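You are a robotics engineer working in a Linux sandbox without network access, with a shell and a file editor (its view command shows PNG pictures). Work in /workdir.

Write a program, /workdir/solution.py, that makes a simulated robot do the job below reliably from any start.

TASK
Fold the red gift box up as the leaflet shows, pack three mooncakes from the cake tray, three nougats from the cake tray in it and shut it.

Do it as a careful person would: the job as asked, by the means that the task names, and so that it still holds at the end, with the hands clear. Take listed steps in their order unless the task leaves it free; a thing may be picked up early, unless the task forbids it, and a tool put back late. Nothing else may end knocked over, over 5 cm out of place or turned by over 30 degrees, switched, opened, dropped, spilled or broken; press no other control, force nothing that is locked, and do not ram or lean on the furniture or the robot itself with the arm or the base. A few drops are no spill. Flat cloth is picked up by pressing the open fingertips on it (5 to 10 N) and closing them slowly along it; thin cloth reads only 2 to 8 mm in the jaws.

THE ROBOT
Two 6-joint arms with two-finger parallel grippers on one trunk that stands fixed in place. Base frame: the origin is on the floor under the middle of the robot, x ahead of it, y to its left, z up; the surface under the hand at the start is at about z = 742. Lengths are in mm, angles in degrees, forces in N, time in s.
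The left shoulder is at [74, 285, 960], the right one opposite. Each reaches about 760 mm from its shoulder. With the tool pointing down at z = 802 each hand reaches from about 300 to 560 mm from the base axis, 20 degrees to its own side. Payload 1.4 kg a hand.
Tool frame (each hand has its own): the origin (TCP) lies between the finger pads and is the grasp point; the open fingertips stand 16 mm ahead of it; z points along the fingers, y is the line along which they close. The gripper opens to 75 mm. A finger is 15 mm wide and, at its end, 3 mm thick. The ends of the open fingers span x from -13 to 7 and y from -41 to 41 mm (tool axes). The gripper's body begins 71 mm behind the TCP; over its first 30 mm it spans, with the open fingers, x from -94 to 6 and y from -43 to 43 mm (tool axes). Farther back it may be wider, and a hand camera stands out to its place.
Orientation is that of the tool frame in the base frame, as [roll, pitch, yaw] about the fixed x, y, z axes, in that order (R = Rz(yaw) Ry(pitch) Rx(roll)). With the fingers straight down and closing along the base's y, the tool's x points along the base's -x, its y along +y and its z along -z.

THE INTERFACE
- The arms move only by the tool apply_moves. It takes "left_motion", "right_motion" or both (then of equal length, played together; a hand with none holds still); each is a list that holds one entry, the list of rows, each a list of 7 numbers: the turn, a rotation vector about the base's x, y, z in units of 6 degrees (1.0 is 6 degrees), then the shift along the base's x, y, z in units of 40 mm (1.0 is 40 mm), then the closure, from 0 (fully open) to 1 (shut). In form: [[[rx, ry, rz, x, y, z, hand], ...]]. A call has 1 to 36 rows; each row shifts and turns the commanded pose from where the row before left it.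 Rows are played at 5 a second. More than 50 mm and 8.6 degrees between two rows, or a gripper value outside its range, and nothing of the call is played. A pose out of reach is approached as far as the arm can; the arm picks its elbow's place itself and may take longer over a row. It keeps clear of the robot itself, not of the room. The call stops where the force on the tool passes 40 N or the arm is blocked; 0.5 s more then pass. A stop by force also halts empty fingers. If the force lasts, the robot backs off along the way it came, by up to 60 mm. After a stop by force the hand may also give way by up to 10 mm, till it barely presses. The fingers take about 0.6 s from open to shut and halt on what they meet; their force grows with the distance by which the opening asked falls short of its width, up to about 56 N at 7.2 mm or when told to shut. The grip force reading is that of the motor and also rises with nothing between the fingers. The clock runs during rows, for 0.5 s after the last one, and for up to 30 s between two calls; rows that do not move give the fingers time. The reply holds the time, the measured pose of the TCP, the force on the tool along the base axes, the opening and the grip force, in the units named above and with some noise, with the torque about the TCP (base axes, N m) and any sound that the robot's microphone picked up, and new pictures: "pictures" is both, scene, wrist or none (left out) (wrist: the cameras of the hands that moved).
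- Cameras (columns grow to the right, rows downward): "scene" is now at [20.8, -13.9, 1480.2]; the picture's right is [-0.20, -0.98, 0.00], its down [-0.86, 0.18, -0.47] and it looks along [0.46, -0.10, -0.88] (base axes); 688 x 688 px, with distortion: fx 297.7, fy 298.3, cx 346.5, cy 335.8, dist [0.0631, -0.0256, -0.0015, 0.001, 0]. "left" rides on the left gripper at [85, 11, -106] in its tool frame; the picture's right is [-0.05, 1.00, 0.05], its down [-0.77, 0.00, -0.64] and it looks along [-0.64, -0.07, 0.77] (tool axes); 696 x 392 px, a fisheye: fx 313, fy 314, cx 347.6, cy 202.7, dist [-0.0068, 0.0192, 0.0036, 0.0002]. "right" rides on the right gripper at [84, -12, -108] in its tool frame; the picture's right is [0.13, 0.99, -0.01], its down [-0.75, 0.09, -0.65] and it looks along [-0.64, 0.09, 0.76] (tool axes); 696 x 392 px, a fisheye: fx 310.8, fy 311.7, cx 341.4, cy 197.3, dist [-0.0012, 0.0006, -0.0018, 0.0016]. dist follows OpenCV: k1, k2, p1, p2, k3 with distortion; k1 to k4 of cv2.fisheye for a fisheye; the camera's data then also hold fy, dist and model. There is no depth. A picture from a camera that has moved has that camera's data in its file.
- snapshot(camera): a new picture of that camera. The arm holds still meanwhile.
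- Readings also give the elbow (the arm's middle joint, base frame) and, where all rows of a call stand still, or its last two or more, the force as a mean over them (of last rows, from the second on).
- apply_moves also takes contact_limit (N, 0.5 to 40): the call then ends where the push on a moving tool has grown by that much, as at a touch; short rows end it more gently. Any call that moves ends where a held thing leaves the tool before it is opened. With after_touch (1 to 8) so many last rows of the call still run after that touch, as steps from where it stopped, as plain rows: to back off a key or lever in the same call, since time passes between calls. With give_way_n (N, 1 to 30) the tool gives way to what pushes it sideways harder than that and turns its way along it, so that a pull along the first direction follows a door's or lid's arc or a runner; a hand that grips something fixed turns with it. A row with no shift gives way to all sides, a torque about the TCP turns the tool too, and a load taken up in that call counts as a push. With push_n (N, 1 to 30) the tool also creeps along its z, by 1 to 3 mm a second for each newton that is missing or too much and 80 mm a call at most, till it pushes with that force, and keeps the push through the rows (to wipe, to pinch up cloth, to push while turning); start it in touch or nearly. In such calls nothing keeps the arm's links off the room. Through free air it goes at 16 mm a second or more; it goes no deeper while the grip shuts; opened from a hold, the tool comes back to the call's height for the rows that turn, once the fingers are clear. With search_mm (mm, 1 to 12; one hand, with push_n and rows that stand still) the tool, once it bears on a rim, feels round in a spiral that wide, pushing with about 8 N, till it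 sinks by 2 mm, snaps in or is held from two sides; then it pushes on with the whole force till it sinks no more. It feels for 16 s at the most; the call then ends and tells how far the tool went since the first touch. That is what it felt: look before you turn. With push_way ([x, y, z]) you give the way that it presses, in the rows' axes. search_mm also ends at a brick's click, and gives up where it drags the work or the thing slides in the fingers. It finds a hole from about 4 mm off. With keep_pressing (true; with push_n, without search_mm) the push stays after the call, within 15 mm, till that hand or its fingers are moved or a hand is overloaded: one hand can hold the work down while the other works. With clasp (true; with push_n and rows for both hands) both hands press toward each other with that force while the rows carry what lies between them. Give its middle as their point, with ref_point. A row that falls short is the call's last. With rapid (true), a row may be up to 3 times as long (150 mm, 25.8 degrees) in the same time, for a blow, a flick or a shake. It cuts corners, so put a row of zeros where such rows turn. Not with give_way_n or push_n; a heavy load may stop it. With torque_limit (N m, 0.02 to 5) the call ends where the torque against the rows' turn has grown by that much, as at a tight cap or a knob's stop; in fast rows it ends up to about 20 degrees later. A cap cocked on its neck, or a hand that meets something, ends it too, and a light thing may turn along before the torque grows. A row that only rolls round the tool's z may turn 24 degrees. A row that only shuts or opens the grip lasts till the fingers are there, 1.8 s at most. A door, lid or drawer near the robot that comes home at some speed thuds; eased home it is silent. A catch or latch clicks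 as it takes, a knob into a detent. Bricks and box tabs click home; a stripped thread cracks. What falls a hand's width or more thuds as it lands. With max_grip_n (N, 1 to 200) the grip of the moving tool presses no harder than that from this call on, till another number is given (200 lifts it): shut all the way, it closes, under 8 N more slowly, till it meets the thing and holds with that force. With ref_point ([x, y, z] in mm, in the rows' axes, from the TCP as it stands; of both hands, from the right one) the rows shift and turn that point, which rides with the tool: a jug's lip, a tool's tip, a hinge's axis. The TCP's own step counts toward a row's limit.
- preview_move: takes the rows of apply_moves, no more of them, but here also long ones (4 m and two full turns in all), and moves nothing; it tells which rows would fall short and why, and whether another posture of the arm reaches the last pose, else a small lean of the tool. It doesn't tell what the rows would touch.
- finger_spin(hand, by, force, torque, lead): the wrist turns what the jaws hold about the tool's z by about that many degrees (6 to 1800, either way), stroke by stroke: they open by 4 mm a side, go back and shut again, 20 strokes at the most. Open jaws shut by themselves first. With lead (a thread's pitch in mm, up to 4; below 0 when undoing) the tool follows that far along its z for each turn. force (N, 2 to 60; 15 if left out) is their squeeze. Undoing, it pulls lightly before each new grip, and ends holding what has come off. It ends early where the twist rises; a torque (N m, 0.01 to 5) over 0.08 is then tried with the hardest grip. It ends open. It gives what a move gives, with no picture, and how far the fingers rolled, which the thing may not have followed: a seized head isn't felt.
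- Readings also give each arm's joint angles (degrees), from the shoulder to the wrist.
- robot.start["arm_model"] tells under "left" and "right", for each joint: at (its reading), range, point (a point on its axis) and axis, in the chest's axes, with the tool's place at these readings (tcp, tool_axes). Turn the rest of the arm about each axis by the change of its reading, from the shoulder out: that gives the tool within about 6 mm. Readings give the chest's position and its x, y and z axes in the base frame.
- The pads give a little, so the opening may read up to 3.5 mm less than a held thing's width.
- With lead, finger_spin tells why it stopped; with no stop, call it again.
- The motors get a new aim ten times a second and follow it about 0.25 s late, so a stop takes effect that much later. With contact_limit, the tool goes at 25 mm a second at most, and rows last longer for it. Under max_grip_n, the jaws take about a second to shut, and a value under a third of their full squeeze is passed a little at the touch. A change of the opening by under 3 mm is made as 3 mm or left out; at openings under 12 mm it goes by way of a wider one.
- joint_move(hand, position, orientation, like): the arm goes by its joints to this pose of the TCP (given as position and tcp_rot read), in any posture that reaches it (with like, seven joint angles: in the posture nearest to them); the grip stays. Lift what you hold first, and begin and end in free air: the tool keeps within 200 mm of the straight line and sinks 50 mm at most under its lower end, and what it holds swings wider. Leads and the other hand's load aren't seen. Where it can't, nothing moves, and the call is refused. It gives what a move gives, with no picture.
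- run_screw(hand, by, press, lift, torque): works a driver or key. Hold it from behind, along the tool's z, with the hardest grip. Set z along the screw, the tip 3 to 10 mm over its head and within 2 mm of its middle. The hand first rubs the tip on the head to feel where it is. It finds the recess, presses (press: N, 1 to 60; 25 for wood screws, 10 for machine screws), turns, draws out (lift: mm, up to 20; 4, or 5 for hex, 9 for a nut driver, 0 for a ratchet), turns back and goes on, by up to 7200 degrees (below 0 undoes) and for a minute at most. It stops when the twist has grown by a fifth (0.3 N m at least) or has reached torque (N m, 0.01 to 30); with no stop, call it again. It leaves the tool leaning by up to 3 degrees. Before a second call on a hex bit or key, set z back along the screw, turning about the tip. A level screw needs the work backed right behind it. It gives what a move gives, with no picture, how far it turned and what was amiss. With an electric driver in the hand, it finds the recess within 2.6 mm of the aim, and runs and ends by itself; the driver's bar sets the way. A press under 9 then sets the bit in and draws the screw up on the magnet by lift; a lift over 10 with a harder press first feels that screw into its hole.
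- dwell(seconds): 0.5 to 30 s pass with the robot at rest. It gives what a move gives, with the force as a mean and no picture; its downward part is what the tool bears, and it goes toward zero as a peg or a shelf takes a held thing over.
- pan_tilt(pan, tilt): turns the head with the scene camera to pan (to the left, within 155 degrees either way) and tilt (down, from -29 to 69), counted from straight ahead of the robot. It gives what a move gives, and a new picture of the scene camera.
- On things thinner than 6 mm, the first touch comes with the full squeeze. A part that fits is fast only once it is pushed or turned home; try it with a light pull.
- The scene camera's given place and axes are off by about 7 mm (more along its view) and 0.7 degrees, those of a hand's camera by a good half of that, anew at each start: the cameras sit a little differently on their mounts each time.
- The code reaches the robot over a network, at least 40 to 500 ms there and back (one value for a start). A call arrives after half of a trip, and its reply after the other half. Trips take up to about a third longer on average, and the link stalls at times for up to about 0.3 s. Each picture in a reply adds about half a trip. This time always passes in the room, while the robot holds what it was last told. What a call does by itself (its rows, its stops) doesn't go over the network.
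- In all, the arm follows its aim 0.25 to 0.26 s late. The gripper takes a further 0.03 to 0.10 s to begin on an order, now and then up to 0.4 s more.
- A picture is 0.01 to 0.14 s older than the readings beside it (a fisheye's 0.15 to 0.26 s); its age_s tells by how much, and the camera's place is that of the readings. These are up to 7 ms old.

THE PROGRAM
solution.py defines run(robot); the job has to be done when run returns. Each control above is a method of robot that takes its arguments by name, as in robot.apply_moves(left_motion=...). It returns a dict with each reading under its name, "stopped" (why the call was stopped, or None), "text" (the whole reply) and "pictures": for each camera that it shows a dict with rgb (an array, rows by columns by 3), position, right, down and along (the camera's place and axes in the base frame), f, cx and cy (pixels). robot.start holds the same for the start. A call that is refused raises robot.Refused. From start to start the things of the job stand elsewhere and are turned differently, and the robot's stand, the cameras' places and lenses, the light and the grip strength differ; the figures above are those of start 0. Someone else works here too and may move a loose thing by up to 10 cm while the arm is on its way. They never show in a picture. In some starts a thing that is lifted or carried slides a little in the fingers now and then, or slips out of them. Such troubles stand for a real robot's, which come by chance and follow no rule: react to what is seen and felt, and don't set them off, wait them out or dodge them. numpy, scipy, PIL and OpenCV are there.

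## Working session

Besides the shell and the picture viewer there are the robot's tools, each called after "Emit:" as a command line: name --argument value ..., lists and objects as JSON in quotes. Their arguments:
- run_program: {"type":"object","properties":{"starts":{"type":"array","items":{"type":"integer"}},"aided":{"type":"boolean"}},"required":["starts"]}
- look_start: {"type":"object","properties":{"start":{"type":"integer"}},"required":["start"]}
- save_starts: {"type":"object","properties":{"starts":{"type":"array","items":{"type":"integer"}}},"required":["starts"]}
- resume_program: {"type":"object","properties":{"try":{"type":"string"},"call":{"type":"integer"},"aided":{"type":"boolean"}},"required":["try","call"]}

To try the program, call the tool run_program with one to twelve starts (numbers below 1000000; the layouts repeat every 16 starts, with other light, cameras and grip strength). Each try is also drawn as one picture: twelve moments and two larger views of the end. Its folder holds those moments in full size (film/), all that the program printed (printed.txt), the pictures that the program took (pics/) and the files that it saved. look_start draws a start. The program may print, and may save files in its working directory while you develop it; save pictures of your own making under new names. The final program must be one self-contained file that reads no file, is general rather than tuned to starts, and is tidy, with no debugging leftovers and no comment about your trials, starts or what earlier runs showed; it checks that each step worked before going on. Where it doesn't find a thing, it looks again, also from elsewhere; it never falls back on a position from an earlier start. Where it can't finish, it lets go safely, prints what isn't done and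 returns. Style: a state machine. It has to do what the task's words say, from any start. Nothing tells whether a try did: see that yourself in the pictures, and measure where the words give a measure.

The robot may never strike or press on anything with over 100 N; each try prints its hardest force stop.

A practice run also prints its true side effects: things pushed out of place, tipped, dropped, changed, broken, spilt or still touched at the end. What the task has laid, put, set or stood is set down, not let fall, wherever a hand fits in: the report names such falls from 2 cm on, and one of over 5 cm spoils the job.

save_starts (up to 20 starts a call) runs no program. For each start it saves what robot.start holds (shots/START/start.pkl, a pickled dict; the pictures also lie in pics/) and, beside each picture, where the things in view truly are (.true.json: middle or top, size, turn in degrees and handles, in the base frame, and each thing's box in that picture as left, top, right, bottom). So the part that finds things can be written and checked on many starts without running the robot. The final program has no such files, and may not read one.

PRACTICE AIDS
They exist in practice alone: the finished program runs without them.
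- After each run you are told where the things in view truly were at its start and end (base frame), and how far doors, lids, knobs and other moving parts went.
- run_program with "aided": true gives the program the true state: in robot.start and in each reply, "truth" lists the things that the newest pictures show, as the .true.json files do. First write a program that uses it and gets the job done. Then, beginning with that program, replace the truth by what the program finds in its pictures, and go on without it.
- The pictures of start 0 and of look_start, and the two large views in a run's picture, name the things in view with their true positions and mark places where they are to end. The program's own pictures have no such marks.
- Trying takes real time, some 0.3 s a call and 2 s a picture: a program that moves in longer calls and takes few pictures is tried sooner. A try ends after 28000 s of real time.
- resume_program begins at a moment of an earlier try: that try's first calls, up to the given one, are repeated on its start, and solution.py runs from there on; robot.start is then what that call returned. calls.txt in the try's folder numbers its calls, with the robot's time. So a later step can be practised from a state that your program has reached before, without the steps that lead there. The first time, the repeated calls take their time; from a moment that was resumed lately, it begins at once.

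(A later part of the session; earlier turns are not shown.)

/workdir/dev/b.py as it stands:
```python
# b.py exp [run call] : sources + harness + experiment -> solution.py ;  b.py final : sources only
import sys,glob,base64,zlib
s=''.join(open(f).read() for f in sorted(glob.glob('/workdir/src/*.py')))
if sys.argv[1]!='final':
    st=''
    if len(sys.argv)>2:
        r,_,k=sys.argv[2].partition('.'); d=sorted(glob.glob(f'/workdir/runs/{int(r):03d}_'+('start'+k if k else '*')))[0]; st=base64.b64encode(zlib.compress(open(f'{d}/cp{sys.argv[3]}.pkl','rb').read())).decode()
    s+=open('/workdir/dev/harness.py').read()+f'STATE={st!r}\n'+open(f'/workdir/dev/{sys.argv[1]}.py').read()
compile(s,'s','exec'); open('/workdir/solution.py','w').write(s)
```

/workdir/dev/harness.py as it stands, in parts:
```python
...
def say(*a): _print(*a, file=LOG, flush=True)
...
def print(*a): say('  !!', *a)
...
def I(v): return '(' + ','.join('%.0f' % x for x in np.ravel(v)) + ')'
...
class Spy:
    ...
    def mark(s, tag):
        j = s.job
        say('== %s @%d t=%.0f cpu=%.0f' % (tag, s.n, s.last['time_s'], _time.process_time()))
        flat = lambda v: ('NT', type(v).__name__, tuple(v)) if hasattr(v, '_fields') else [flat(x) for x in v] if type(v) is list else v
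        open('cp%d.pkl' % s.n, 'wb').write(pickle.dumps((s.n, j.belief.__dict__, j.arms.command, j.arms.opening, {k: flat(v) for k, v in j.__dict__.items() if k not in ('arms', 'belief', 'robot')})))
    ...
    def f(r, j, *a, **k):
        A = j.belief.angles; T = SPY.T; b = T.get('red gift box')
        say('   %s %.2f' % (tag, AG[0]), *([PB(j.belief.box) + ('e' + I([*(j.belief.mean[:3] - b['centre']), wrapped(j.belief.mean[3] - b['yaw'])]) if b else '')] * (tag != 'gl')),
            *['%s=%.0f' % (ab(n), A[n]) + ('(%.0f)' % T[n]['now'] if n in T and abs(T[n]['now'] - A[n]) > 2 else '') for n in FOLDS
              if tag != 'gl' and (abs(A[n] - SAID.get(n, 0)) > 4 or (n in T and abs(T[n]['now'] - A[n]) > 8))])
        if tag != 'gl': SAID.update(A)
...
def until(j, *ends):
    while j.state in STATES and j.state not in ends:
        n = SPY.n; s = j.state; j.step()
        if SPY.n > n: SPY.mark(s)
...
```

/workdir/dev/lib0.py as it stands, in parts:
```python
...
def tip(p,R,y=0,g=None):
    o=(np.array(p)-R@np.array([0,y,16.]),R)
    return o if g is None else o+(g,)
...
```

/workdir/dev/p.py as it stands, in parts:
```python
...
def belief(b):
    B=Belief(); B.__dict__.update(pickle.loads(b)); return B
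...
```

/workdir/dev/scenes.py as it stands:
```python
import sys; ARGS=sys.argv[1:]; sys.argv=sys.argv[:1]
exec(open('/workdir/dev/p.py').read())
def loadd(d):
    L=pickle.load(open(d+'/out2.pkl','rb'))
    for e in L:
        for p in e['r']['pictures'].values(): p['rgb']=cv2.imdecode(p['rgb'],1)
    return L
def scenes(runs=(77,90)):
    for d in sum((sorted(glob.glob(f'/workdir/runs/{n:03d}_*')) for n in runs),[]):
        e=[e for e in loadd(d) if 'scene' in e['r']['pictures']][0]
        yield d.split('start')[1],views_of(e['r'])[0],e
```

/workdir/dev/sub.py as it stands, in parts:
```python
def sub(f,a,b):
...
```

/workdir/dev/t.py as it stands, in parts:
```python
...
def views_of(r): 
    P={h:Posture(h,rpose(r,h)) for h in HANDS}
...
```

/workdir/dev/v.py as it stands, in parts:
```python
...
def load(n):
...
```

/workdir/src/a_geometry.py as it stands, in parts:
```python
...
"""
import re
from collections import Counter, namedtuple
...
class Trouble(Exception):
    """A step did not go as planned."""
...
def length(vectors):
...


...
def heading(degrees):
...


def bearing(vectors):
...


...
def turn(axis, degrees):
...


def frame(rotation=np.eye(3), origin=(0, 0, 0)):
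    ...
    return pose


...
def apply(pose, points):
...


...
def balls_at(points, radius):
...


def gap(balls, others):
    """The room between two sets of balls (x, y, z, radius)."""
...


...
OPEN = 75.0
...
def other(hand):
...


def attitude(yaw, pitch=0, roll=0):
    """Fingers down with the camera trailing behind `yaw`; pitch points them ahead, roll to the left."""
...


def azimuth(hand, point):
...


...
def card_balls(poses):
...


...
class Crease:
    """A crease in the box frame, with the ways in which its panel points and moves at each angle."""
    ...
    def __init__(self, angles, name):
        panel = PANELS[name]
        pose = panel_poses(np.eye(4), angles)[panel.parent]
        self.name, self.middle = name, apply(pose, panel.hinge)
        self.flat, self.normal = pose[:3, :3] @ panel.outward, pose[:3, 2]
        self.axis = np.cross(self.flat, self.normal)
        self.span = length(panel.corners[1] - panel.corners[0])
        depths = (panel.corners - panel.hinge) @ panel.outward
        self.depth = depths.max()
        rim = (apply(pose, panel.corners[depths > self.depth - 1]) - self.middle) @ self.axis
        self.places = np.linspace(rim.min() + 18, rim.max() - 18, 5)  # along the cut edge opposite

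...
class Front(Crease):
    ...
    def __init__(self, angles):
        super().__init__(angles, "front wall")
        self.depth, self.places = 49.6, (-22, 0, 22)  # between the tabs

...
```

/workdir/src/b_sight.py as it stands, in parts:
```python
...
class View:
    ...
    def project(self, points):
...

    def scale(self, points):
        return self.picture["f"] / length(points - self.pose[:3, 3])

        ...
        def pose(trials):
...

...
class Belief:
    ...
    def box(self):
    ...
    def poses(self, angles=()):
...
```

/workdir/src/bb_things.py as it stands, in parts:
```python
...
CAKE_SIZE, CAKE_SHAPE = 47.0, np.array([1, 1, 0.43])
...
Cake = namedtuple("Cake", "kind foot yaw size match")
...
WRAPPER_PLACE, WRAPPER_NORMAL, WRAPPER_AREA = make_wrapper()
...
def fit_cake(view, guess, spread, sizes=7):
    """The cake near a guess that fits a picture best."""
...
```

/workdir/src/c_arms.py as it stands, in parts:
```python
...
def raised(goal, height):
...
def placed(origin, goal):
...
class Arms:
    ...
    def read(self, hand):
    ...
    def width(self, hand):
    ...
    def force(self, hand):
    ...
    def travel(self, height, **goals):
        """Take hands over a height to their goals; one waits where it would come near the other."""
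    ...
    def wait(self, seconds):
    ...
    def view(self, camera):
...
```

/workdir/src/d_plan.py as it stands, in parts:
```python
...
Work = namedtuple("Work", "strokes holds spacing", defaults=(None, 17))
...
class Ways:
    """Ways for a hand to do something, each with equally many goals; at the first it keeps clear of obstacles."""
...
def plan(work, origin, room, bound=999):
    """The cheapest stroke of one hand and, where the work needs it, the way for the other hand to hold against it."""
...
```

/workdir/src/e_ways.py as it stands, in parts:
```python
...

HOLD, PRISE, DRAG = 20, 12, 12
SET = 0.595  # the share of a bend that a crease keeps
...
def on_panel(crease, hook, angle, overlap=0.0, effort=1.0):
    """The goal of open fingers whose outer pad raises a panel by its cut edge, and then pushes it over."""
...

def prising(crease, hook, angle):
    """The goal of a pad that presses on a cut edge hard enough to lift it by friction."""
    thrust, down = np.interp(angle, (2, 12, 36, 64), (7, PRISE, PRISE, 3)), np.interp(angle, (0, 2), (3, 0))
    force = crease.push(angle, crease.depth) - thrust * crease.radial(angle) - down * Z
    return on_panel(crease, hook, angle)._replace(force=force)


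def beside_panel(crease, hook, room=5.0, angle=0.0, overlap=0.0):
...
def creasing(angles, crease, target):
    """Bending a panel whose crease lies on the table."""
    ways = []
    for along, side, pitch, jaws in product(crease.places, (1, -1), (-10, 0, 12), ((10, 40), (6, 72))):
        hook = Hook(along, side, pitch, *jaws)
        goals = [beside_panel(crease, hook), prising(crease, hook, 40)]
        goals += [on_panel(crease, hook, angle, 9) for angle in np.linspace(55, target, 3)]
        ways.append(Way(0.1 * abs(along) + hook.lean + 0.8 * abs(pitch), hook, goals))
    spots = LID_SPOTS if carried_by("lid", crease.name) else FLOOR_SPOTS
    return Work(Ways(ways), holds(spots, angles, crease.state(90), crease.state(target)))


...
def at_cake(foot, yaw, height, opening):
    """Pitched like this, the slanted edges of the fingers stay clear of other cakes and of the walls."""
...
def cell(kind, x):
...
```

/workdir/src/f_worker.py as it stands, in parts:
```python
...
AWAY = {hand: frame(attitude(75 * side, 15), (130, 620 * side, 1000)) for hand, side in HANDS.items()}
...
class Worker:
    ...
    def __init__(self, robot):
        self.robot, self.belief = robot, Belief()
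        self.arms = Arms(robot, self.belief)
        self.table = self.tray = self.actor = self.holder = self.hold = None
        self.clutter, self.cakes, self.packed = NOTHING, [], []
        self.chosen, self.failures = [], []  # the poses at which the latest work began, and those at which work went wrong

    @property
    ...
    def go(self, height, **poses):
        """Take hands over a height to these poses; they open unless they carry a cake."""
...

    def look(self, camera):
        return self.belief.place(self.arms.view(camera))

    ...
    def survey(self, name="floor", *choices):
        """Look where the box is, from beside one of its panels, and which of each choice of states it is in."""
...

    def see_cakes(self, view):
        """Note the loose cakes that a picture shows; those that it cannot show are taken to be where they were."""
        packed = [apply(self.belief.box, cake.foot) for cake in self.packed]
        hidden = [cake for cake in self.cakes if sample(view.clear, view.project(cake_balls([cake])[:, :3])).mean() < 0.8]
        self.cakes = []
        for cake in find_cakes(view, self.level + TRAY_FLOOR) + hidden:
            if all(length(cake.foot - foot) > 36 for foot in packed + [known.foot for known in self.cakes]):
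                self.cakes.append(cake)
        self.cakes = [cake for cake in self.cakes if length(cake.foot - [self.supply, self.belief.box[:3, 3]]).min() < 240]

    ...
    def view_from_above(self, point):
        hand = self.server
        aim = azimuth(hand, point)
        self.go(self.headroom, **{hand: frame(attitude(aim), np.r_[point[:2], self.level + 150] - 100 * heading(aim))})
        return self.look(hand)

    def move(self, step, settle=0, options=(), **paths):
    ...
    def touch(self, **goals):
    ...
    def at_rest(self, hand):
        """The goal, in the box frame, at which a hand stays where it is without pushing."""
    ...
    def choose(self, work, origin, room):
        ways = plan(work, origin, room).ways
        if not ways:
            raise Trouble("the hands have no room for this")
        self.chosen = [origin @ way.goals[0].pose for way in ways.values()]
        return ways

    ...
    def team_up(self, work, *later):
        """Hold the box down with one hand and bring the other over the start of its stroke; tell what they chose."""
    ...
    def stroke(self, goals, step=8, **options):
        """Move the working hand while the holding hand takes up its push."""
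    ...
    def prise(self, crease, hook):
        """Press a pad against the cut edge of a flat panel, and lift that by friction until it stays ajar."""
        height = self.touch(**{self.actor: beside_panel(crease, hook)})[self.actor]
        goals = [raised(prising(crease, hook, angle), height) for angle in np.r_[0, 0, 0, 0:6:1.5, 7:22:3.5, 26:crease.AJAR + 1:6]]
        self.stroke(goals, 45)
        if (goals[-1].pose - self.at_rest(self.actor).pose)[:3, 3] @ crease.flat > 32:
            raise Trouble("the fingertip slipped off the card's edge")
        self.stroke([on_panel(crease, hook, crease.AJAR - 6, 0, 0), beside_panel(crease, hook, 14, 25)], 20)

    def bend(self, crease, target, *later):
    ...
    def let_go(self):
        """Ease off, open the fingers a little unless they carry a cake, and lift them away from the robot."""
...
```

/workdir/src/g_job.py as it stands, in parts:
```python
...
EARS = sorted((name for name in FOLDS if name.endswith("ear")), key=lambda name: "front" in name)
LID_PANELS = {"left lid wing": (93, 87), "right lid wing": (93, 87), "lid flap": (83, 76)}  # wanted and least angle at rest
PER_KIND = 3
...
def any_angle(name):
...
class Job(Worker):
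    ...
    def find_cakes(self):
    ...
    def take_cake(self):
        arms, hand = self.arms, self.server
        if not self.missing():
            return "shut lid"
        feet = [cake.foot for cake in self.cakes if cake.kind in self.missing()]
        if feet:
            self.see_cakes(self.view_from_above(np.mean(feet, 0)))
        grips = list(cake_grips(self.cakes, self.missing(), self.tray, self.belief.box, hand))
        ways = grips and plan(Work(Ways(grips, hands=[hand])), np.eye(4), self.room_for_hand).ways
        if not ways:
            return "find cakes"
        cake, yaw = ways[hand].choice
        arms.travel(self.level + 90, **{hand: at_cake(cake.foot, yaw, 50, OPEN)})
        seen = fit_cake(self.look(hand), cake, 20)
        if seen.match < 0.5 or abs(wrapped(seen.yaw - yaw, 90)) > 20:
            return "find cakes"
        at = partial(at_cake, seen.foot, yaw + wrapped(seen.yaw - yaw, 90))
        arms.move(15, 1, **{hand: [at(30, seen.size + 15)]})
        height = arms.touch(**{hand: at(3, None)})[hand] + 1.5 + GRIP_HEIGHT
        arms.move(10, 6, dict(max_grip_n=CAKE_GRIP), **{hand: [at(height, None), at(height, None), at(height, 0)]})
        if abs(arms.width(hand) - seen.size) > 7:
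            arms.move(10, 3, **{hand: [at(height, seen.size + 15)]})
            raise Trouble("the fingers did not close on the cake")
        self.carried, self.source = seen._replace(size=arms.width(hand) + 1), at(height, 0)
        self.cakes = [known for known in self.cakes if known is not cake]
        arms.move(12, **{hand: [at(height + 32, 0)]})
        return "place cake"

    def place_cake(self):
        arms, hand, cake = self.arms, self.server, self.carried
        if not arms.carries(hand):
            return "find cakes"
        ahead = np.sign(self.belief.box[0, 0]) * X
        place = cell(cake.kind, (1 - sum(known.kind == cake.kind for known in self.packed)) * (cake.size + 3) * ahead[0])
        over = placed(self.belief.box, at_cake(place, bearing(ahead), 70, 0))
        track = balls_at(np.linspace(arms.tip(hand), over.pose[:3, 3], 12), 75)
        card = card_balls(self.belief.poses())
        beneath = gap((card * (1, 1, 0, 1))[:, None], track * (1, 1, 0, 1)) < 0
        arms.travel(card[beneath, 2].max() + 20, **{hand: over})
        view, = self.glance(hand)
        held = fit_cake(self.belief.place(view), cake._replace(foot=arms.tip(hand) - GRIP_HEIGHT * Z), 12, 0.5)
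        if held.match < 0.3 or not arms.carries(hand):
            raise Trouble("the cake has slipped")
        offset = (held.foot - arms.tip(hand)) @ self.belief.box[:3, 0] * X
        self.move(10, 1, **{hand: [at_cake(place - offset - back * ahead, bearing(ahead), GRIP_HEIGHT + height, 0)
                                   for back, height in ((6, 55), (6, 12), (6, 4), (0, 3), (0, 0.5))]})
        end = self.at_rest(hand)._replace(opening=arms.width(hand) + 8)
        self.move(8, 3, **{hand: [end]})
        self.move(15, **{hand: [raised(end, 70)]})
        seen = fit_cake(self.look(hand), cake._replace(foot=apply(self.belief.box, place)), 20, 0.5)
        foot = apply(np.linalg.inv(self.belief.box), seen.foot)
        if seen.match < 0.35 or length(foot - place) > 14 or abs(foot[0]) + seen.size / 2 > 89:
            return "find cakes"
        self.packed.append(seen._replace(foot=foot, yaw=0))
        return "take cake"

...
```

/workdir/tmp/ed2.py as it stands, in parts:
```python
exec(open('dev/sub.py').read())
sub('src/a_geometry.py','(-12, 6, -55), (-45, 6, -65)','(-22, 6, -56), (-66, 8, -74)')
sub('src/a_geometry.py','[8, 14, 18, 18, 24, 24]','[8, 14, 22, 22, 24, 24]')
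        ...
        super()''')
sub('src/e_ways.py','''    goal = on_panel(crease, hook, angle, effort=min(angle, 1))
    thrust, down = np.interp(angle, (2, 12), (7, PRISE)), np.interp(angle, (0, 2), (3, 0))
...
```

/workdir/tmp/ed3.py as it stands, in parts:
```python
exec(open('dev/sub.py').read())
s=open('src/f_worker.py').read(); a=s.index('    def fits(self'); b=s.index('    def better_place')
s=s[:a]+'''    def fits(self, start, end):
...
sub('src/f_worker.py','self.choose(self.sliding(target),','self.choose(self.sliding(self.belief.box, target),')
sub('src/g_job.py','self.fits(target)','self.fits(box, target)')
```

```bash
cd /workdir && cat > dev/e1.py <<'E'
def slow(j,name,T,hookf=lambda h:h):
    global PRISE
    PRISE=12
    crease=Crease(j.belief.angles,name)
    hook,spot=j.team_up(creasing(j.belief.angles,crease,140)); hook=hookf(hook); PRISE=T
    h=j.touch(**{j.actor:beside_panel(crease,hook)})[j.actor]
    o=[]
    for a in (0,0,1.5,3,4.5,7,9,11,13,15,17,19,22,26,30):
        g=raised(prising(crease,hook,a),h); j.stroke([g],45)
        p=j.at_rest(j.actor).pose; s=np.sign(p[:3,1]@crease.flat); t=p[:3,3]+s*p[:3,1]*j.arms.width(j.actor)/2-crease.middle
        F=j.arms.force(j.actor)@j.belief.box[:3,:3]
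        o.append('%g:%.1f r%.0f z%.1f F%s'%(a,SPY.T[name]['now'],t@crease.flat,t[2]-h+1.5,I([F@crease.flat,F@crease.axis,F[2]]))+(' L%.0f'%np.degrees(np.arcsin(-p[:3,2]@crease.flat)) if a in(0,11) else ''))
        if t@crease.flat<crease.depth-30: break
    say('XX',name,T,I(hook),I(spot),' | '.join(o))
    j.let_go(); j.survey(name,any_angle(name))
def main(j):
    until(j,'raise sides')
    for name,T in (('left side',12),('right side',18),('left lid wing',12),('right lid wing',18),('lid flap',18)):
        try: slow(j,name,T)
        except Trouble as t: say('XX',name,t); j.let_go()
        SPY.mark(name)
E
python dev/b.py e1 && timeout 500 python dev/fake.py 12 2>&1 | tail -5 | cut -c1-200
```

```text
12 cpu 16 |fb|ft|ct EXC KeyError: 'left side' run:2004 main:2027 slow:2020|e
```

Emit:
run_program --starts '[12,10]' --aided true

```text
start 12: the program ran to its end; ended at 430 s after 245 calls; force stops 0; side effects: gift tray was pushed out of place; picture: runs/095_start12/film.png
truly, at the start (base frame, mm): red gift box middle [447.0, 215.0, 738.0], turned -32.0 degrees; mooncake middle [342.0, -143.0, 751.0], turned 85.0 degrees; red gift box inside top [448.0, 216.0, 739.0], turned -32.0 degrees; mooncake middle [339.0, -335.0, 751.0], turned -158.0 degrees; mooncake middle [272.0, -193.0, 751.0], turned 94.0 degrees; nougat middle [383.0, -219.0, 750.0], turned 90.0 degrees; nougat middle [296.0, -254.0, 750.0], turned 10.0 degrees; nougat middle [430.0, -295.0, 750.0], turned 28.0 degrees; red gift box inner wall middle [356.0, 68.0, 738.0], turned to 0.0 degrees (shut 90.0, open 0.0); red gift box wall top middle [372.0, 93.0, 738.0], turned to -0.0 degrees (shut 90.0, open 0.0); red gift box left front ear middle [279.0, 186.0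, 738.0], turned to -0.0 degrees (shut 90.0, open 0.0); cake tray middle [339.0, -241.0, 743.0], turned -147.0 degrees; red gift box front wall middle [387.0, 118.0, 738.0], turned to -0.0 degrees (shut 90.0, open 0.0); red gift box left side middle [338.0, 282.0, 738.0], turned to 0.0 degrees (shut 90.0, open 0.0); red gift box right front ear middle [497.0, 52.0, 738.0], turned to -0.0 degrees (shut 90.0, open 0.0); red gift box right side middle [556.0, 147.0, 738.0], turned to 0.0 degrees (shut 90.0, open 0.0)
truly, at the end (base frame, mm): red gift box middle [371.0, -8.0, 738.0], turned -5.0 degrees; mooncake middle [393.0, -286.0, 751.0], turned 85.0 degrees; red gift box inside top [372.0, -6.0, 740.0], turned -5.0 degrees; mooncake middle [388.0, -478.0, 751.0], turned -158.0 degrees; mooncake middle [323.0, -335.0, 751.0], turned 93.0 degrees; nougat middle [433.0, -362.0, 750.0], turned 89.0 degrees; nougat middle [346.0, -396.0, 750.0], turned 10.0 degrees; nougat middle [480.0, -438.0, 750.0], turned 27.0 degrees; red gift box left back ear middle [253.0, 115.0, 738.0], turned to 0.0 degrees (shut 90.0, open 0.0); red gift box left side middle [244.0, 3.0, 738.0], turned to 0.4 degrees (shut 90.0, open 0.0); red gift box back wall middle [381.0, 105.0, 738.0], turned to -0.0 degrees (shut 90.0, open 0.0); red gift box left lid wing middle [272.0, 226.0, 738.0], turned to 0.3 degrees (shut 90.0, open 0.0); red gift box lid middle [389.0, 213.0, 738.0], turned to 0.0 degrees (shut 90.0, open 0.0); red gift box left front ear middle [235.0, -109.0, 738.0], turned to 0.2 degrees (shut 90.0, open 0.0); red gift box front wall middle [362.0, -121.0, 738.0], turned to -0.0 degrees (shut 90.0, open 0.0); red gift box lid flap middle [398.0, 316.0, 740.0], turned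 to 6.3 degrees (shut 90.0, open 0.0)
truly, parts that move: red gift box inner wall turns from 90 (shut) to 0 (open) degrees: 0 at the start, 0 to 0 on the way, -0 at the end; red gift box wall top turns from 90 (shut) to 0 (open) degrees: -0 at the start, -0 to -0 on the way, -0 at the end; red gift box left front ear turns from 90 (shut) to 0 (open) degrees: -0 at the start, -0 to 0.2 on the way, 0.2 at the end; red gift box front wall turns from 90 (shut) to 0 (open) degrees: -0 at the start, -0 to 0.2 on the way, -0 at the end; red gift box left side turns from 90 (shut) to 0 (open) degrees: 0 at the start, 0 to 3.7 on the way, 0.4 at the end; red gift box right front ear turns from 90 (shut) to 0 (open) degrees: -0 at the start, -0 to -0 on the way, 0 at the end; red gift box right side turns from 90 (shut) to 0 (open) degrees: 0 at the start, 0 to 20.7 on the way, 4.3 at the end; red gift box left back ear turns from 90 (shut) to 0 (open) degrees: 0 at the start, 0 to 0 on the way, 0 at the end

start 10: the program ran to its end; ended at 262 s after 135 calls; force stops 1, the hardest at 40 N; side effects: gift tray was pushed out of place; picture: runs/095_start10/film.png
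truly, at the start (base frame, mm): red gift box middle [415.0, 233.0, 734.0], turned -10.0 degrees; mooncake middle [451.0, -131.0, 746.0], turned 131.0 degrees; red gift box inside top [416.0, 235.0, 735.0], turned -10.0 degrees; mooncake middle [532.0, -129.0, 746.0], turned -103.0 degrees; mooncake middle [324.0, -192.0, 746.0], turned -1.0 degrees; nougat middle [415.0, -199.0, 747.0], turned 136.0 degrees; nougat middle [362.0, -130.0, 747.0], turned -172.0 degrees; nougat middle [491.0, -221.0, 747.0], turned 3.0 degrees; red gift box inner wall middle [386.0, 63.0, 734.0], turned to 0.0 degrees (shut 90.0, open 0.0); red gift box wall top middle [391.0, 92.0, 734.0], turned to -0.0 degrees (shut 90.0, open 0.0); red gift box front wall middle [396.0, 122.0, 734.0], turned to -0.0 degrees (shut 90.0, open 0.0); red gift box left front ear middle [270.0, 144.0, 734.0], turned to -0.0 degrees (shut 90.0, open 0.0); red gift box left side middle [289.0, 255.0, 734.0], turned to 0.0 degrees (shut 90.0, open 0.0); red gift box right front ear middle [522.0, 101.0, 734.0], turned to -0.0 degrees (shut 90.0, open 0.0); cake tray middle [433.0, -165.0, 738.0], turned -100.0 degrees; red gift box right side middle [542.0, 211.0, 734.0], turned to 0.0 degrees (shut 90.0, open 0.0)
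truly, at the end (base frame, mm): red gift box middle [339.0, 35.0, 734.0], turned -25.0 degrees; red gift box inside top [340.0, 37.0, 735.0], turned -25.0 degrees; mooncake middle [535.0, -302.0, 746.0], turned -104.0 degrees; mooncake middle [327.0, -364.0, 746.0], turned -1.0 degrees; nougat middle [417.0, -371.0, 747.0], turned 135.0 degrees; nougat middle [366.0, -303.0, 747.0], turned -173.0 degrees; nougat middle [494.0, -395.0, 747.0], turned 3.0 degrees; red gift box lid flap middle [475.0, 330.0, 734.0], turned to 0.0 degrees (shut 90.0, open 0.0); red gift box back wall middle [387.0, 138.0, 734.0], turned to -0.0 degrees (shut 90.0, open 0.0); red gift box lid middle [432.0, 236.0, 734.0], turned to -0.0 degrees (shut 90.0, open 0.0); red gift box right back ear middle [502.0, 84.0, 734.0], turned to 0.1 degrees (shut 90.0, open 0.0); red gift box right lid wing middle [540.0, 190.0, 734.0], turned to 0.1 degrees (shut 90.0, open 0.0); red gift box left back ear middle [270.0, 191.0, 735.0], turned to -0.0 degrees (shut 90.0, open 0.0); red gift box left lid wing middle [327.0, 289.0, 734.0], turned to 0.0 degrees (shut 90.0, open 0.0); red gift box right side middle [455.0, -18.0, 734.0], turned to 0.9 degrees (shut 90.0, open 0.0); red gift box left side middle [223.0, 89.0, 735.0], turned to 3.4 degrees (shut 90.0, open 0.0)
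truly, parts that move: red gift box inner wall turns from 90 (shut) to 0 (open) degrees: 0 at the start, -0.1 to 0 on the way, -0.1 at the end; red gift box wall top turns from 90 (shut) to 0 (open) degrees: -0 at the start, -0.1 to -0 on the way, -0.1 at the end; red gift box front wall turns from 90 (shut) to 0 (open) degrees: -0 at the start, -0 to 0.4 on the way, 0.4 at the end; red gift box left front ear turns from 90 (shut) to 0 (open) degrees: -0 at the start, -0 to 0.3 on the way, 0.3 at the end; red gift box left side turns from 90 (shut) to 0 (open) degrees: 0 at the start, 0 to 16.7 on the way, 3.4 at the end; red gift box right front ear turns from 90 (shut) to 0 (open) degrees: -0 at the start, -0 to 0.4 on the way, 0.4 at the end; red gift box right side turns from 90 (shut) to 0 (open) degrees: 0 at the start, 0 to 4.8 on the way, 0.9 at the end; red gift box left lid wing turns from 90 (shut) to 0 (open) degrees: 0 at the start, 0 to 0 on the way, 0 at the end
```

```bash
cd /workdir && grep -h -E "^XX|EXC" runs/095_start12/log.txt runs/095_start10/log.txt | cut -c1-620; grep -E "^==" runs/095_start12/log.txt | tr '\n' ' '
```

```text
XX left side 12 (0,1,-10,6,72) (76,-31) 0:0.0 r49 z1.1 F(7,2,2) L7 | 0:-0.0 r49 z0.9 F(8,1,3) L7 | 1.5:0.0 r49 z1.3 F(7,2,-2) | 3:2.6 r48 z3.4 F(9,-0,3) | 4.5:2.7 r48 z4.0 F(10,2,-2) | 7:3.7 r47 z5.0 F(11,2,-2) | 9:0.4 r5 z8.7 F(-2,3,-3)
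XX right side 18 (0,-1,12,6,72) (-76,0) 0:0.0 r46 z-0.5 F(4,6,7) L8 | 0:-0.0 r46 z-0.4 F(5,3,5) L8 | 1.5:0.0 r47 z0.3 F(5,5,1) | 3:0.4 r46 z1.2 F(10,-6,-1) | 4.5:1.7 r45 z2.8 F(15,-7,-2) | 7:3.4 r43 z4.0 F(15,-5,-2) | 9:4.6 r42 z5.1 F(16,-3,-2) | 11:7.1 r41 z7.1 F(16,0,-0) L9 | 13:6.2 r37 z6.5 F(19,-5,-2) | 15:7.8 r37 z8.0 F(18,-5,-1) | 17:9.3 r37 z9.4 F(19,-3,0) | 19:12.4 r36 z11.6 F(17,8,1) | 22:13.2 r36 z12.8 F(16,1,-1) | 26:14.4 r36 z14.1 F(17,1,-2) | 30:20.7 r34 z18.9 F(14,6,1)
XX left lid wing 12 (-7,1,-10,6,72) (76,200) 0:-0.0 r40 z0.5 F(8,2,7) L7 | 0:-0.0 r40 z0.3 F(6,4,9) L7 | 1.5:0.0 r40 z0.9 F(7,3,3) | 3:0.3 r39 z1.2 F(10,0,2) | 4.5:0.5 r38 z1.7 F(9,2,-1) | 7:1.7 r36 z2.7 F(7,3,-2) | 9:3.1 r35 z3.8 F(13,-1,-1) | 11:2.1 r34 z5.2 F(15,-3,-1) L8 | 13:-0.0 r-19 z12.0 F(-0,1,-1)
XX right lid wing stopped in row 1 (left hand): the arm was blocked (hand on something outside); the commanded pose is now the measured one
XX lid flap 18 (0,1,0,6,72) (0,152) 0:0.1 r42 z0.4 F(6,-1,8) L8 | 0:0.1 r41 z0.3 F(6,-2,7) L8 | 1.5:0.1 r40 z0.8 F(6,-2,3) | 3:0.1 r39 z1.2 F(7,-2,2) | 4.5:0.2 r38 z1.5 F(13,0,1) | 7:0.2 r37 z2.5 F(13,1,-1) | 9:0.6 r36 z3.3 F(16,5,-3) | 11:2.2 r35 z4.7 F(19,0,-1) L10 | 13:3.3 r35 z5.8 F(18,3,-1) | 15:4.9 r35 z7.7 F(20,4,-2) | 17:7.1 r35 z9.1 F(19,3,-1) | 19:8.1 r35 z9.7 F(19,-2,-0) | 22:9.4 r35 z10.9 F(20,0,-1) | 26:11.7 r35 z13.4 F(19,4,-2) | 30:17.0 r33 z16.4 F(17,-4,1)
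XX left side 12 (-33,-1,12,6,72) (76,-31) 0:-0.0 r48 z0.8 F(13,3,4) L7 | 0:-0.0 r48 z0.8 F(11,3,4) L7 | 1.5:0.2 r48 z1.5 F(8,-1,-2) | 3:1.7 r48 z3.0 F(7,-1,-2) | 4.5:2.8 r45 z4.3 F(7,-2,-3) | 7:5.0 r44 z6.1 F(16,5,-1) | 9:7.4 r43 z8.8 F(9,-2,-4) | 11:9.1 r43 z10.4 F(8,-4,-4) L8 | 13:10.2 r42 z11.0 F(16,3,-2) | 15:11.3 r42 z12.4 F(13,0,-4) | 17:13.6 r42 z14.3 F(15,1,-2) | 19:14.3 r41 z15.5 F(11,2,-4) | 22:16.7 r41 z17.1 F(15,2,-2) | 26:8.4 r38 z20.9 F(2,-2,-5) | 30:3.1 r-18 z35.7 F(1,0,-2)
XX right side stopped in row 1 (left hand): the force on the tool passed its limit at 40 N (the readings are from after the stop); the commanded pose is now the measured one
XX left lid wing the box is not where it was
XX right lid wing the box is not where it was
XX lid flap the box is not where it was
== find box @27 t=57 cpu=4 == find tray @30 t=66 cpu=8 == clear tray @48 t=110 cpu=20 == left side @74 t=159 cpu=29 == right side @120 t=232 cpu=36 == left lid wing @158 t=298 cpu=43 == right lid wing @210 t=387 cpu=60 == lid flap @245 t=429 cpu=62 == end @245 t=429 cpu=62 
```

```bash
cd /workdir && for k in 1 4 8 12 14; do echo "-- $k"; grep -E "^   sv.*(lf=|lw=)" runs/094_start$k/log.txt | grep -o -E "(lf|llw|rlw)=[-0-9()]*" | uniq | head -12 | tr '\n' ' '; echo; grep -v "^   " runs/094_start$k/log.txt | grep -o -E " (lf)=[-0-9()]*" | head -24 | tr -d '\n'; echo; done; grep -h -B3 -A1 "stopped in row" runs/094_start{4,8}/log.txt | grep -v "held thing" | grep -A1 -B2 "force on the tool" | cut -c1-150 | head -24
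```

```text
-- 1
llw=91 rlw=97 lf=16(14) lf=76 lf=90 llw=84 
 lf=10 lf=0 lf=14 lf=58 lf=27 lf=132 lf=78 lf=154 lf=92
-- 4
llw=94 rlw=5 rlw=96 lf=8(10) lf=81 llw=96(83) llw=86(83) 
 lf=11 lf=0 lf=15 lf=0 lf=10 lf=52 lf=24 lf=139 lf=82
-- 8
llw=92 rlw=91 lf=10 lf=76 lf=90 
 lf=12 lf=0 lf=10 lf=0 lf=11 lf=54 lf=25 lf=131 lf=77 lf=152 lf=91
-- 12
llw=3(6) llw=90 rlw=9 rlw=94 lf=81(83) llw=84 
 lf=13 lf=0 lf=14 lf=0 lf=13 lf=0 lf=7 lf=47 lf=20 lf=140 lf=83
-- 14
llw=95 rlw=4(9) rlw=93 lf=80(82) rlw=91(82) 
 lf=39 lf=14 lf=139 lf=140 lf=82 lf=91 lf=90 lf=83
#433 l[-0.2 322.5 22.2] F(4 -1 -2) w72 r[-6.1 142.6 -4.3] F(1 -1 23) w0 rgb=(396,-58,752,7,0) lf=0 lid=0
#434 l[-0.1 321.4 3.4] F(-2 0 3) w72 r[-6.1 142.6 -4.3] F(1 0 23) w0
#435 l[0.0 307.6 26.2] F(3 -1 -0) w46 r[-0.9 150.3 2.3] F(-2 -3 5) w0 !stopped in row 10 (right hand): the force on the tool passed its limit at 40 N 
  !! crease lid: stopped in row 10 (right hand): the force on the tool passed its limit at 40 N (the readings are from after the stop); the commanded 
== crease lid @435 t=953 cpu=99
--
#383 r[-109.9 213.1 4.7] F(-0 -2 1) w73
#384 r[-110.8 212.5 3.0] F(-1 -2 6) w72
#385 l[73.6 222.0 2.7] F(3 1 3) w0 r[-95.7 209.9 22.8] F(-0 0 1) w73 !stopped in row 17 (left hand): the force on the tool passed its limit at 40 N (t
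  !! crease lid: stopped in row 17 (left hand): the force on the tool passed its limit at 40 N (the readings are from after the stop); the commanded p
== crease lid @385 t=931 cpu=166
--
#456 l[1.0 316.9 0.5] F(-2 -0 11) w72
#457 l[1.3 303.7 27.5] F(-3 11 -2) w73 r[-5.2 148.1 -4.5] F(3 -6 25) w0 lf=12 lid=5
#458 l[0.7 307.6 29.8] F(-1 0 -0) w72 r[-1.4 151.6 -1.0] F(-4 -3 3) w0 !stopped in row 4 (right hand): the force on the tool passed its limit at 40 N 
  !! crease lid: stopped in row 4 (right hand): the force on the tool passed its limit at 40 N (the readings are from after the stop); the commanded p
== crease lid @458 t=1088 cpu=175
```

```bash
cd /workdir && cat src/d_plan.py; sed -n '110,118p' src/b_sight.py; cat dev/sub.py
```

```text
# ---------------------------------------------------------------- choosing how to work

Way = namedtuple("Way", "cost choice goals")
Work = namedtuple("Work", "strokes holds spacing", defaults=(None, 17))
Plan = namedtuple("Plan", "cost ways")
Room = namedtuple("Room", "table obstacles failures")


def shortage(room, least, ample):
    """The cost of having less than ample room."""
    return np.where(room < least, np.inf, np.maximum(ample - room, 0))


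class Ways:
    """Ways for a hand to do something, each with equally many goals; at the first it keeps clear of obstacles."""

    def __init__(self, ways, obstacles=NOTHING, hands=tuple(HANDS)):
        self.ways, self.hands = list(ways), hands
        self.poses, self.openings, self.forces = (np.array([[goal[part] for goal in way.goals] for way in self.ways])
                                                  for part in range(3))
        room = gap(hand_balls(self.poses[:, 0], self.openings[:, 0]), obstacles)
        self.costs = [way.cost for way in self.ways] + shortage(room, 2, 15)

    def rate(self, hand, origin, room, bound):
        """The cost, the number and the swept balls of each way that costs an arm less than a bound, cheapest first."""
        numbers = np.flatnonzero(self.costs < bound)
        numbers = numbers[Posture(hand, origin @ self.poses[numbers]).margin.min(1) > 5]
        if not len(numbers):
            return []
        posture, openings, forces = Posture(hand, origin @ self.poses[numbers]), self.openings[numbers], self.forces[numbers]
        led = Posture(hand, posture.led(forces @ origin[:3, :3].T))  # the robot also judges the pose that is asked of it
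        balls = np.concatenate([posture.balls(openings), led.balls(openings)[:, :, 8:]], 2)
        near = room.obstacles[length(room.obstacles[:, :2] - balls[:, :, 0, :2].mean((0, 1))) < 330]
        inside = inset(room.table, balls[:, :, :2, :3]).min(2)
        footing = np.where((abs(inside + 35) < 15) & (openings > 0), 25, shortage(inside, 28, 45))  # not on the table's rim
        likeness = sum(np.exp(-np.linalg.norm((posture.pose[:, 0] - pose) * (2, 2, 2, 0.02), axis=(1, 2))) for pose in room.failures)
        costs = (self.costs[numbers] + 25 * likeness + 1.5 * shortage(np.minimum(posture.margin, led.margin).min(1), 5, 18)
                 + 0.02 * (length(forces) * shortage(posture.angles[..., 2], 0, 60)).max(1)  # a stretched arm misreads forces
                 + np.where(self.poses[numbers, :, 2, 3] < 6, footing, 0).max(1)
                 + shortage(np.minimum(deck_gap(balls) - 16, gap(balls[:, :, :20], near)).min(1), 2, 15))
        return [(costs[index], numbers[index], balls[index, :, 8:].reshape(-1, 4))
                for index in np.argsort(costs) if costs[index] < bound]


def plan(work, origin, room, bound=999):
    """The cheapest stroke of one hand and, where the work needs it, the way for the other hand to hold against it."""
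    best = Plan(bound, {})
    for hand in work.strokes.hands:
        strokes = work.strokes.rate(hand, origin, room, best.cost)[:20]
        if strokes and not work.holds:
            best = Plan(strokes[0][0], {hand: work.strokes.ways[strokes[0][1]]})
        holds = strokes and work.holds and work.holds.rate(other(hand), origin, room, best.cost - strokes[0][0])
        if not holds:
            continue
        costs, numbers, balls = map(np.array, zip(*holds))
        for cost, number, swept in strokes:
            push = work.strokes.ways[number].goals[1]
            swept = np.r_[swept, swept[:23] + (0, 0, 65, 0), swept[10:23] - (0, 0, 40, 0)]  # while one hand or both hover
            twist = abs(np.cross(push.pose[:3, 3] - work.holds.poses[numbers, 0, :3, 3], push.force)[:, 2])
            totals = cost + costs + 0.08 * shortage(-twist, -600, 0)
            rough = totals + shortage(gap(balls[:, 7:10], swept) - work.spacing, 0, 25)  # by the camera and the wrist alone
            batch = np.argsort(rough)[:min((rough < best.cost).sum(), 80)]
            sums = totals[batch] + shortage(gap(balls[batch], swept) - work.spacing, 0, 25)
            if sums.min(initial=np.inf) < best.cost:
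                hold = work.holds.ways[numbers[batch[sums.argmin()]]]
                best = Plan(sums.min(), {hand: work.strokes.ways[number], other(hand): hold})
    return best

            cv2.fillPoly(mask, [outline.round().astype(np.int32)], 1)
        return mask

    def marks(self, poses, chosen=slice(None)):
        """Those marks that no panel hides; they are backed if card shows beyond them, and cut if a raised cut edge shows."""
        stack = np.array(list(poses.values()))
        panel, eye = MARK_PANEL[chosen], self.pose[:3, 3]
        rotation = stack[panel, :3, :3]
        points = np.einsum("nij,nj->ni", rotation, MARK_PLACE[chosen]) + stack[panel, :3, 3]
def sub(f,a,b):
    f='/workdir/'+f; s=open(f).read(); assert s.count(a)==1,(f,a,s.count(a)); open(f,'w').write(s.replace(a,b))
```

```bash
cd /workdir && cat > /tmp/ed.py <<'E'
exec(open('dev/sub.py').read())
sub('src/a_geometry.py','''        self.depth = depths.max()
''','''        self.depth = depths.max()
        self.thrust = 3.8 * self.span / self.depth  # on the cut edge, for friction to lift it
''')
sub('src/a_geometry.py','''self.depth, self.places = 49.6, (-22, 0, 22)  # between the tabs''','''self.depth, self.thrust, self.places = 49.6, 11, (-22, 0, 22)  # between the tabs''')
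sub('src/e_ways.py','HOLD, PRISE, DRAG = 20, 12, 12','HOLD, DRAG = 18, 12')
sub('src/e_ways.py','''def prising(crease, hook, angle):''','''def prising(crease, hook, angle, effort=1.0):''')
sub('src/e_ways.py','''    thrust, down = np.interp(angle, (2, 12, 36, 64), (7, PRISE, PRISE, 3)), np.interp(angle, (0, 2), (3, 0))
''','''    thrust, down = effort * crease.thrust * np.interp(angle, (2, 12, 40, 62), (0.6, 1, 1, 0.6)), np.interp(angle, (0, 2), (4, 0))
''')
sub('src/e_ways.py','(1, -1), (-10, 0, 12), ((10, 40), (6, 72))','(1, -1), (-8, 2, 12), ((10, 40), (6, 72))')
sub('src/e_ways.py','hook.lean + 0.8 * abs(pitch), hook, goals))','hook.lean + max(0.8 * pitch, -3 * pitch), hook, goals))')
sub('src/f_worker.py','''        """Press a pad against the cut edge of a flat panel, and lift that by friction until it stays ajar."""
        height = self.touch(**{self.actor: beside_panel(crease, hook)})[self.actor]
        goals = [raised(prising(crease, hook, angle), height) for angle in np.r_[0, 0, 0, 0:6:1.5, 7:22:3.5, 26:crease.AJAR + 1:6]]
        self.stroke(goals, 45)
        if (goals[-1].pose - self.at_rest(self.actor).pose)[:3, 3] @ crease.flat > 32:
            raise Trouble("the fingertip slipped off the card's edge")
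        self.stroke([on_panel(crease, hook, crease.AJAR - 6, 0, 0), beside_panel(crease, hook, 14, 25)], 20)
''','''        """Lift a flat panel by friction on its cut edge until it stays ajar. A light first bite leaves more edge for the second."""
        for effort in (0.68, 1):
            height, top = self.touch(**{self.actor: beside_panel(crease, hook)})[self.actor], effort * crease.AJAR
            self.stroke([raised(prising(crease, hook, angle, effort), height)
                         for angle in np.r_[0, 0, 0, 0:6:1.5, 7:22:3.5, np.linspace(25, top, 6)]], 45)
            self.arms.wait(4)
            self.stroke([on_panel(crease, hook, top - 6, 0, 0), beside_panel(crease, hook, 16, 25)], 20)
''')
sub('src/f_worker.py','''        self.chosen, self.failures = [], []  # the poses at which the latest work began, and those at which work went wrong
''','''        self.tried = []  # the poses at which work began; what has to be done again is done another way
''')
s=open('src/f_worker.py').read().replace('self.failures','self.tried'); open('src/f_worker.py','w').write(s)
s=open('src/d_plan.py').read().replace('failures','tried'); open('src/d_plan.py','w').write(s)
sub('src/f_worker.py','''        self.chosen = [origin @ way.goals[0].pose for way in ways.values()]
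''','''        self.tried += [origin @ way.goals[0].pose for way in ways.values()][:1]
''')
sub('src/b_sight.py','''    def scale(self, points):''','''    def hide(self, points):
        """Disregard the thing on which these points lie."""
        for image in (self.clear, *self.colours.values()):
            cv2.fillConvexPoly(image, cv2.convexHull(self.project(points).round().astype(np.int32)), 0)

    def scale(self, points):''')
sub('src/f_worker.py','''    def see_cakes(self, view):
        """Note the loose cakes that a picture shows; those that it cannot show are taken to be where they were."""
        packed = [apply(self.belief.box, cake.foot) for cake in self.packed]
''','''    def hide_packed(self, view):
        for cake in self.packed:
            view.hide(apply(self.belief.box, cake.foot + 1.04 * cake.size * CAKE_SHAPE * WRAPPER_PLACE))
        return view

    def see_cakes(self, view):
        """Note the loose cakes that a picture shows; those that it cannot show are taken to be where they were."""
        packed = [apply(self.belief.box, cake.foot) for cake in self.packed]
''')
sub('src/f_worker.py','for cake in find_cakes(view, self.level','for cake in find_cakes(self.hide_packed(view), self.level')
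sub('src/f_worker.py','''        hand = self.server
        aim = azimuth(hand, point)
        self.go(self.headroom, **{hand: frame(attitude(aim), np.r_[point[:2], self.level + 150] - 100 * heading(aim))})
        return self.look(hand)
''','''        aim = azimuth(self.server, point)
        self.serve(frame(attitude(aim), np.r_[point[:2], self.level + 150] - 100 * heading(aim)))
        return self.look(self.server)
''')
sub('src/f_worker.py','''    def look(self, camera):''','''    def serve(self, pose):
        """Take the serving hand to a pose, as low as the card beneath its way allows; the other hand keeps away."""
        hand, card = self.server, card_balls(self.belief.poses())
        if length(self.arms.tip(other(hand)) - AWAY[other(hand)][:3, 3]) > 50:
            self.go(self.headroom, **{other(hand): AWAY[other(hand)]})
        track = balls_at(np.linspace(self.arms.tip(hand), pose[:3, 3], 12), 75)
        beneath = gap((card * (1, 1, 0, 1))[:, None], track * (1, 1, 0, 1)) < 0
        self.go(card[beneath, 2].max(initial=self.level + 30) + 20, **{hand: pose})

    def look(self, camera):''')
sub('src/g_job.py','''        ways = grips and plan(Work(Ways(grips, hands=[hand])), np.eye(4), self.room_for_hand).ways
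        if not ways:
            return "find cakes"
        cake, yaw = ways[hand].choice
        arms.travel(self.level + 90, **{hand: at_cake(cake.foot, yaw, 50, OPEN)})
        seen = fit_cake(self.look(hand), cake, 20)
''','''        if not grips:
            return "find cakes"
        cake, yaw = self.choose(Work(Ways(grips, hands=[hand])), np.eye(4), self.room_for_hand)[hand].choice
        self.serve(at_cake(cake.foot, yaw, 50, OPEN).pose)
        seen = fit_cake(self.hide_packed(self.look(hand)), cake, 20)
''')
sub('src/g_job.py','''        over = placed(self.belief.box, at_cake(place, bearing(ahead), 70, 0))
        track = balls_at(np.linspace(arms.tip(hand), over.pose[:3, 3], 12), 75)
        card = card_balls(self.belief.poses())
        beneath = gap((card * (1, 1, 0, 1))[:, None], track * (1, 1, 0, 1)) < 0
        arms.travel(card[beneath, 2].max() + 20, **{hand: over})
''','''        self.serve(self.belief.box @ at_cake(place, bearing(ahead), 70, 0).pose)
''')
sub('src/g_job.py','''seen = fit_cake(self.look(hand), cake._replace(foot=apply(self.belief.box, place)), 20, 0.5)''','''seen = fit_cake(self.hide_packed(self.look(hand)), cake._replace(foot=apply(self.belief.box, place)), 12, 0.5)''')
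sub('src/g_job.py','"lid flap": (83, 76)','"lid flap": (84, 70)')
E
python /tmp/ed.py; cat dev/tv.py | head -30; cat dev/lib0.py | head -40
```

```text
# tray/cake fits on logged pictures: tv.py run start:call ...
exec(open('/workdir/dev/scenes.py').read())
ims=[];lab=[]
for a in ARGS[1:]:
    k,n=map(int,a.split(':')); e=[e for e in loadd('/workdir/runs/%03d_start%d'%(int(ARGS[0]),k)) if e['n']<=n and e['B']][-1]
    B=belief(e['B']); v=B.place(views_of(e['r'])[0]); lv=B.box[2,3]-1.5; t=e['T']['cake tray']
    C=find_cakes(v,lv+4); T=fit_tray(v,np.r_[t['centre'][:2],lv],C,40); im=v.picture['rgb'].copy()
    for p in v.project(rim_balls(T)[:,:3]): cv2.circle(im,p.astype(int).tolist(),2,(0,0,255),-1)
    for c in C: cv2.putText(im,'%s%.1f'%(c.kind[0],c.match),v.project(c.foot).astype(int).tolist(),0,.5,(255,0,255),1)
    ims.append(cv2.resize(im[:392,:688],None,fx=.7,fy=.7,interpolation=cv2.INTER_AREA)); lab.append('%s %.2f'%(a,T.match))
sheet(ims,min(3,len(ims)),labels=lab)
import numpy as np, pickle, json, cv2
from scipy.spatial.transform import Rotation as Rot
def rot(axis,deg):
    a=np.array({'x':[1,0,0],'y':[0,1,0],'z':[0,0,1]}[axis] if isinstance(axis,str) else axis,float)
    return Rot.from_rotvec(a/np.linalg.norm(a)*np.radians(deg)).as_matrix()
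DOWN=np.diag([-1,1,-1.])
def RR(yaw=0,pitch=0,roll=0):
    return rot('z',yaw)@rot('y',-pitch)@rot('x',roll)@DOWN
SIDE={'left':1,'right':-1}
LIM=np.array([[-148,173],[-88,118],[14,175],[-88,88],[2,178],[-118,118.]])
def ik(h,p,R):
    s=SIDE[h]; W=np.array(p)-44*R[:,0]-166.5*R[:,2]-[60,300*s,960]
    az=np.arctan2(W[1],W[0]); r=np.array([np.cos(az),np.sin(az),0]); n=np.array([-r[1],r[0],0])
    z=R[:,2]; lat=np.arcsin(np.clip(z@n,-1,1)); sm=np.arctan2(z@r,z[2])%(2*np.pi)
    a=np.hypot(W[0],W[1])-20-74*np.sin(sm); b=W[2]-74*np.cos(sm); d=np.hypot(a,b)
    c=(d*d-264**2-252.2**2)/(2*264*252.2)
    if c>1: return None
    e=np.arccos(c); j2=np.arctan2(a,b)-np.arctan2(252.2*np.sin(e),264+252.2*np.cos(e))
    j4=e+np.radians(13.77); j5=sm-j2-j4
    x0=r*np.cos(sm)-np.array([0,0,1])*np.sin(sm)
    j7=np.arctan2(np.cross(x0,R[:,0])@z,x0@R[:,0])
    return np.degrees([-s*az,j2,j4,j5,np.pi/2+s*lat,-s*j7])
def margin(h,p,R):
    q=ik(h,p,R)
    return -99 if q is None else min((q-LIM[:,0]).min(),(LIM[:,1]-q).min())
class Bot:
    def __init__(s, robot):
        s.r=robot; s.last=robot.start; s.log=[('start',None,robot.start)]; s.f=open('log.txt','w')
        s.grip={h:float(np.clip(1-s.last[h+'_gripper_width']/75,0,1)) for h in SIDE}
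        s.cmd={h:s.pose(h) for h in SIDE}; s.T={}; s.upd()
    def upd(s):
        for t in s.last.get('truth',[]) or []:
            s.T[t['name'].replace('red gift box ','')]=dict(t,t=s.last['time_s'])
    def say(s,*a): print(*a,file=s.f,flush=True)
    def pose(s,h):
        return np.array(s.last[h+'_position']), Rot.from_euler('xyz',s.last[h+'_tcp_rot'],degrees=True).as_matrix()
    def rec(s,tag,r,hands=SIDE):
        s.last={**s.last,'truth':[],**r}; s.upd(); s.log.append((tag,dict(s.cmd),r))
        f=lambda v,n=1:' '.join('%.*f'%(n,x) for x in v)
        o='#%d %s'%(len(s.log)-1,tag)+(' STOP '+str(r['stopped'])[:150] if r.get('stopped') else '')
```

```bash
cd /workdir && cat > dev/pk.py <<'E'
# after-placement fits on logged pictures
exec(open('/workdir/dev/scenes.py').read())
import re
for k in ARGS[1:]:
    d='/workdir/runs/%03d_start%s'%(int(ARGS[0]),k); L={e['n']:e for e in loadd(d)}; o=[]
    for n in map(int,re.findall(r'== place cake @(\d+)',open(d+'/log.txt').read())):
        e=L[n]
        if not e['B']: continue
        cps=sorted(int(f[2:-4]) for f in os.listdir(d) if f.startswith('cp')); st=pickle.load(open(d+'/cp%d.pkl'%max(c for c in cps if c<n),'rb'))[4]
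        B=belief(e['B']); v=B.place(views_of(e['r'])[0]); P=[Cake(*c[2]) for c in st['packed']]; cake=Cake(*st['carried'][2])
        for c in P: v.hide(apply(B.box,c.foot+1.04*c.size*CAKE_SHAPE*WRAPPER_PLACE))
        place=cell(cake.kind,(1-sum(c.kind==cake.kind for c in P))*(cake.size+3)*np.sign(B.box[0,0]))
        s=fit_cake(v,cake._replace(foot=apply(B.box,place)),12,.5); f=apply(np.linalg.inv(B.box),s.foot)
        b=e['T']['red gift box']; TB=frame(turn(Z,b['yaw']),b['centre']); T=[apply(np.linalg.inv(TB),np.array(t['centre'])) for t in e['r'].get('truth') or [] if t['name']==cake.kind]
        t=min(T,key=lambda t:length(t-place),default=place*np.nan)
        o.append('%d %s%.0f fit(%.0f,%.0f) %.2f true(%.0f,%.0f)'%(n,cake.kind[0],place[0],*(f-place)[:2],s.match,*(t-place)[:2]))
    print(k,' | '.join(o))
E
sed -i 's/^import re$/import re,os/' dev/pk.py; python dev/pk.py 94 1 4 8 12 14
```

```text
1 541 n55 fit(-1,1) 0.74 true(-3,0) | 561 m54 fit(-1,1) 0.76 true(-3,1) | 582 m0 fit(4,-0) 0.58 true(1,-2) | 601 n0 fit(3,0) 0.72 true(1,-1) | 619 m-54 fit(7,1) 0.40 true(0,-0)
4 549 m49 fit(2,-1) 0.78 true(-1,0) | 568 n53 fit(-4,0) 0.69 true(-1,-2) | 587 n0 fit(2,-0) 0.72 true(1,-1) | 606 m0 fit(2,0) 0.81 true(-1,-2) | 622 n-53 fit(-2,-2) 0.47 true(2,-2) | 644 n-53 fit(3,-1) 0.81 true(-20,-0) | 664 m-49 fit(-4,-2) 0.51 true(-2,-3)
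8 651 m50 fit(4,-0) 0.60 true(-4,-0) | 670 n52 fit(-4,1) 0.71 true(-1,-1) | 690 m0 fit(1,0) 0.56 true(-5,-1)
12 613 m48 fit(-0,-0) 0.68 true(-1,-2) | 631 n52 fit(-2,1) 0.69 true(-1,-2) | 649 m0 fit(5,-0) 0.60 true(0,-1) | 666 n0 fit(5,1) 0.52 true(3,-0) | 685 m-48 fit(6,1) 0.51 true(3,-0) | 708 n-53 fit(3,-1) 0.34 true(2,-1)
14 555 m-53 fit(-1,-1) 0.55 true(8,-1) | 573 m-0 fit(-8,-2) 0.47 true(2,-2)
```

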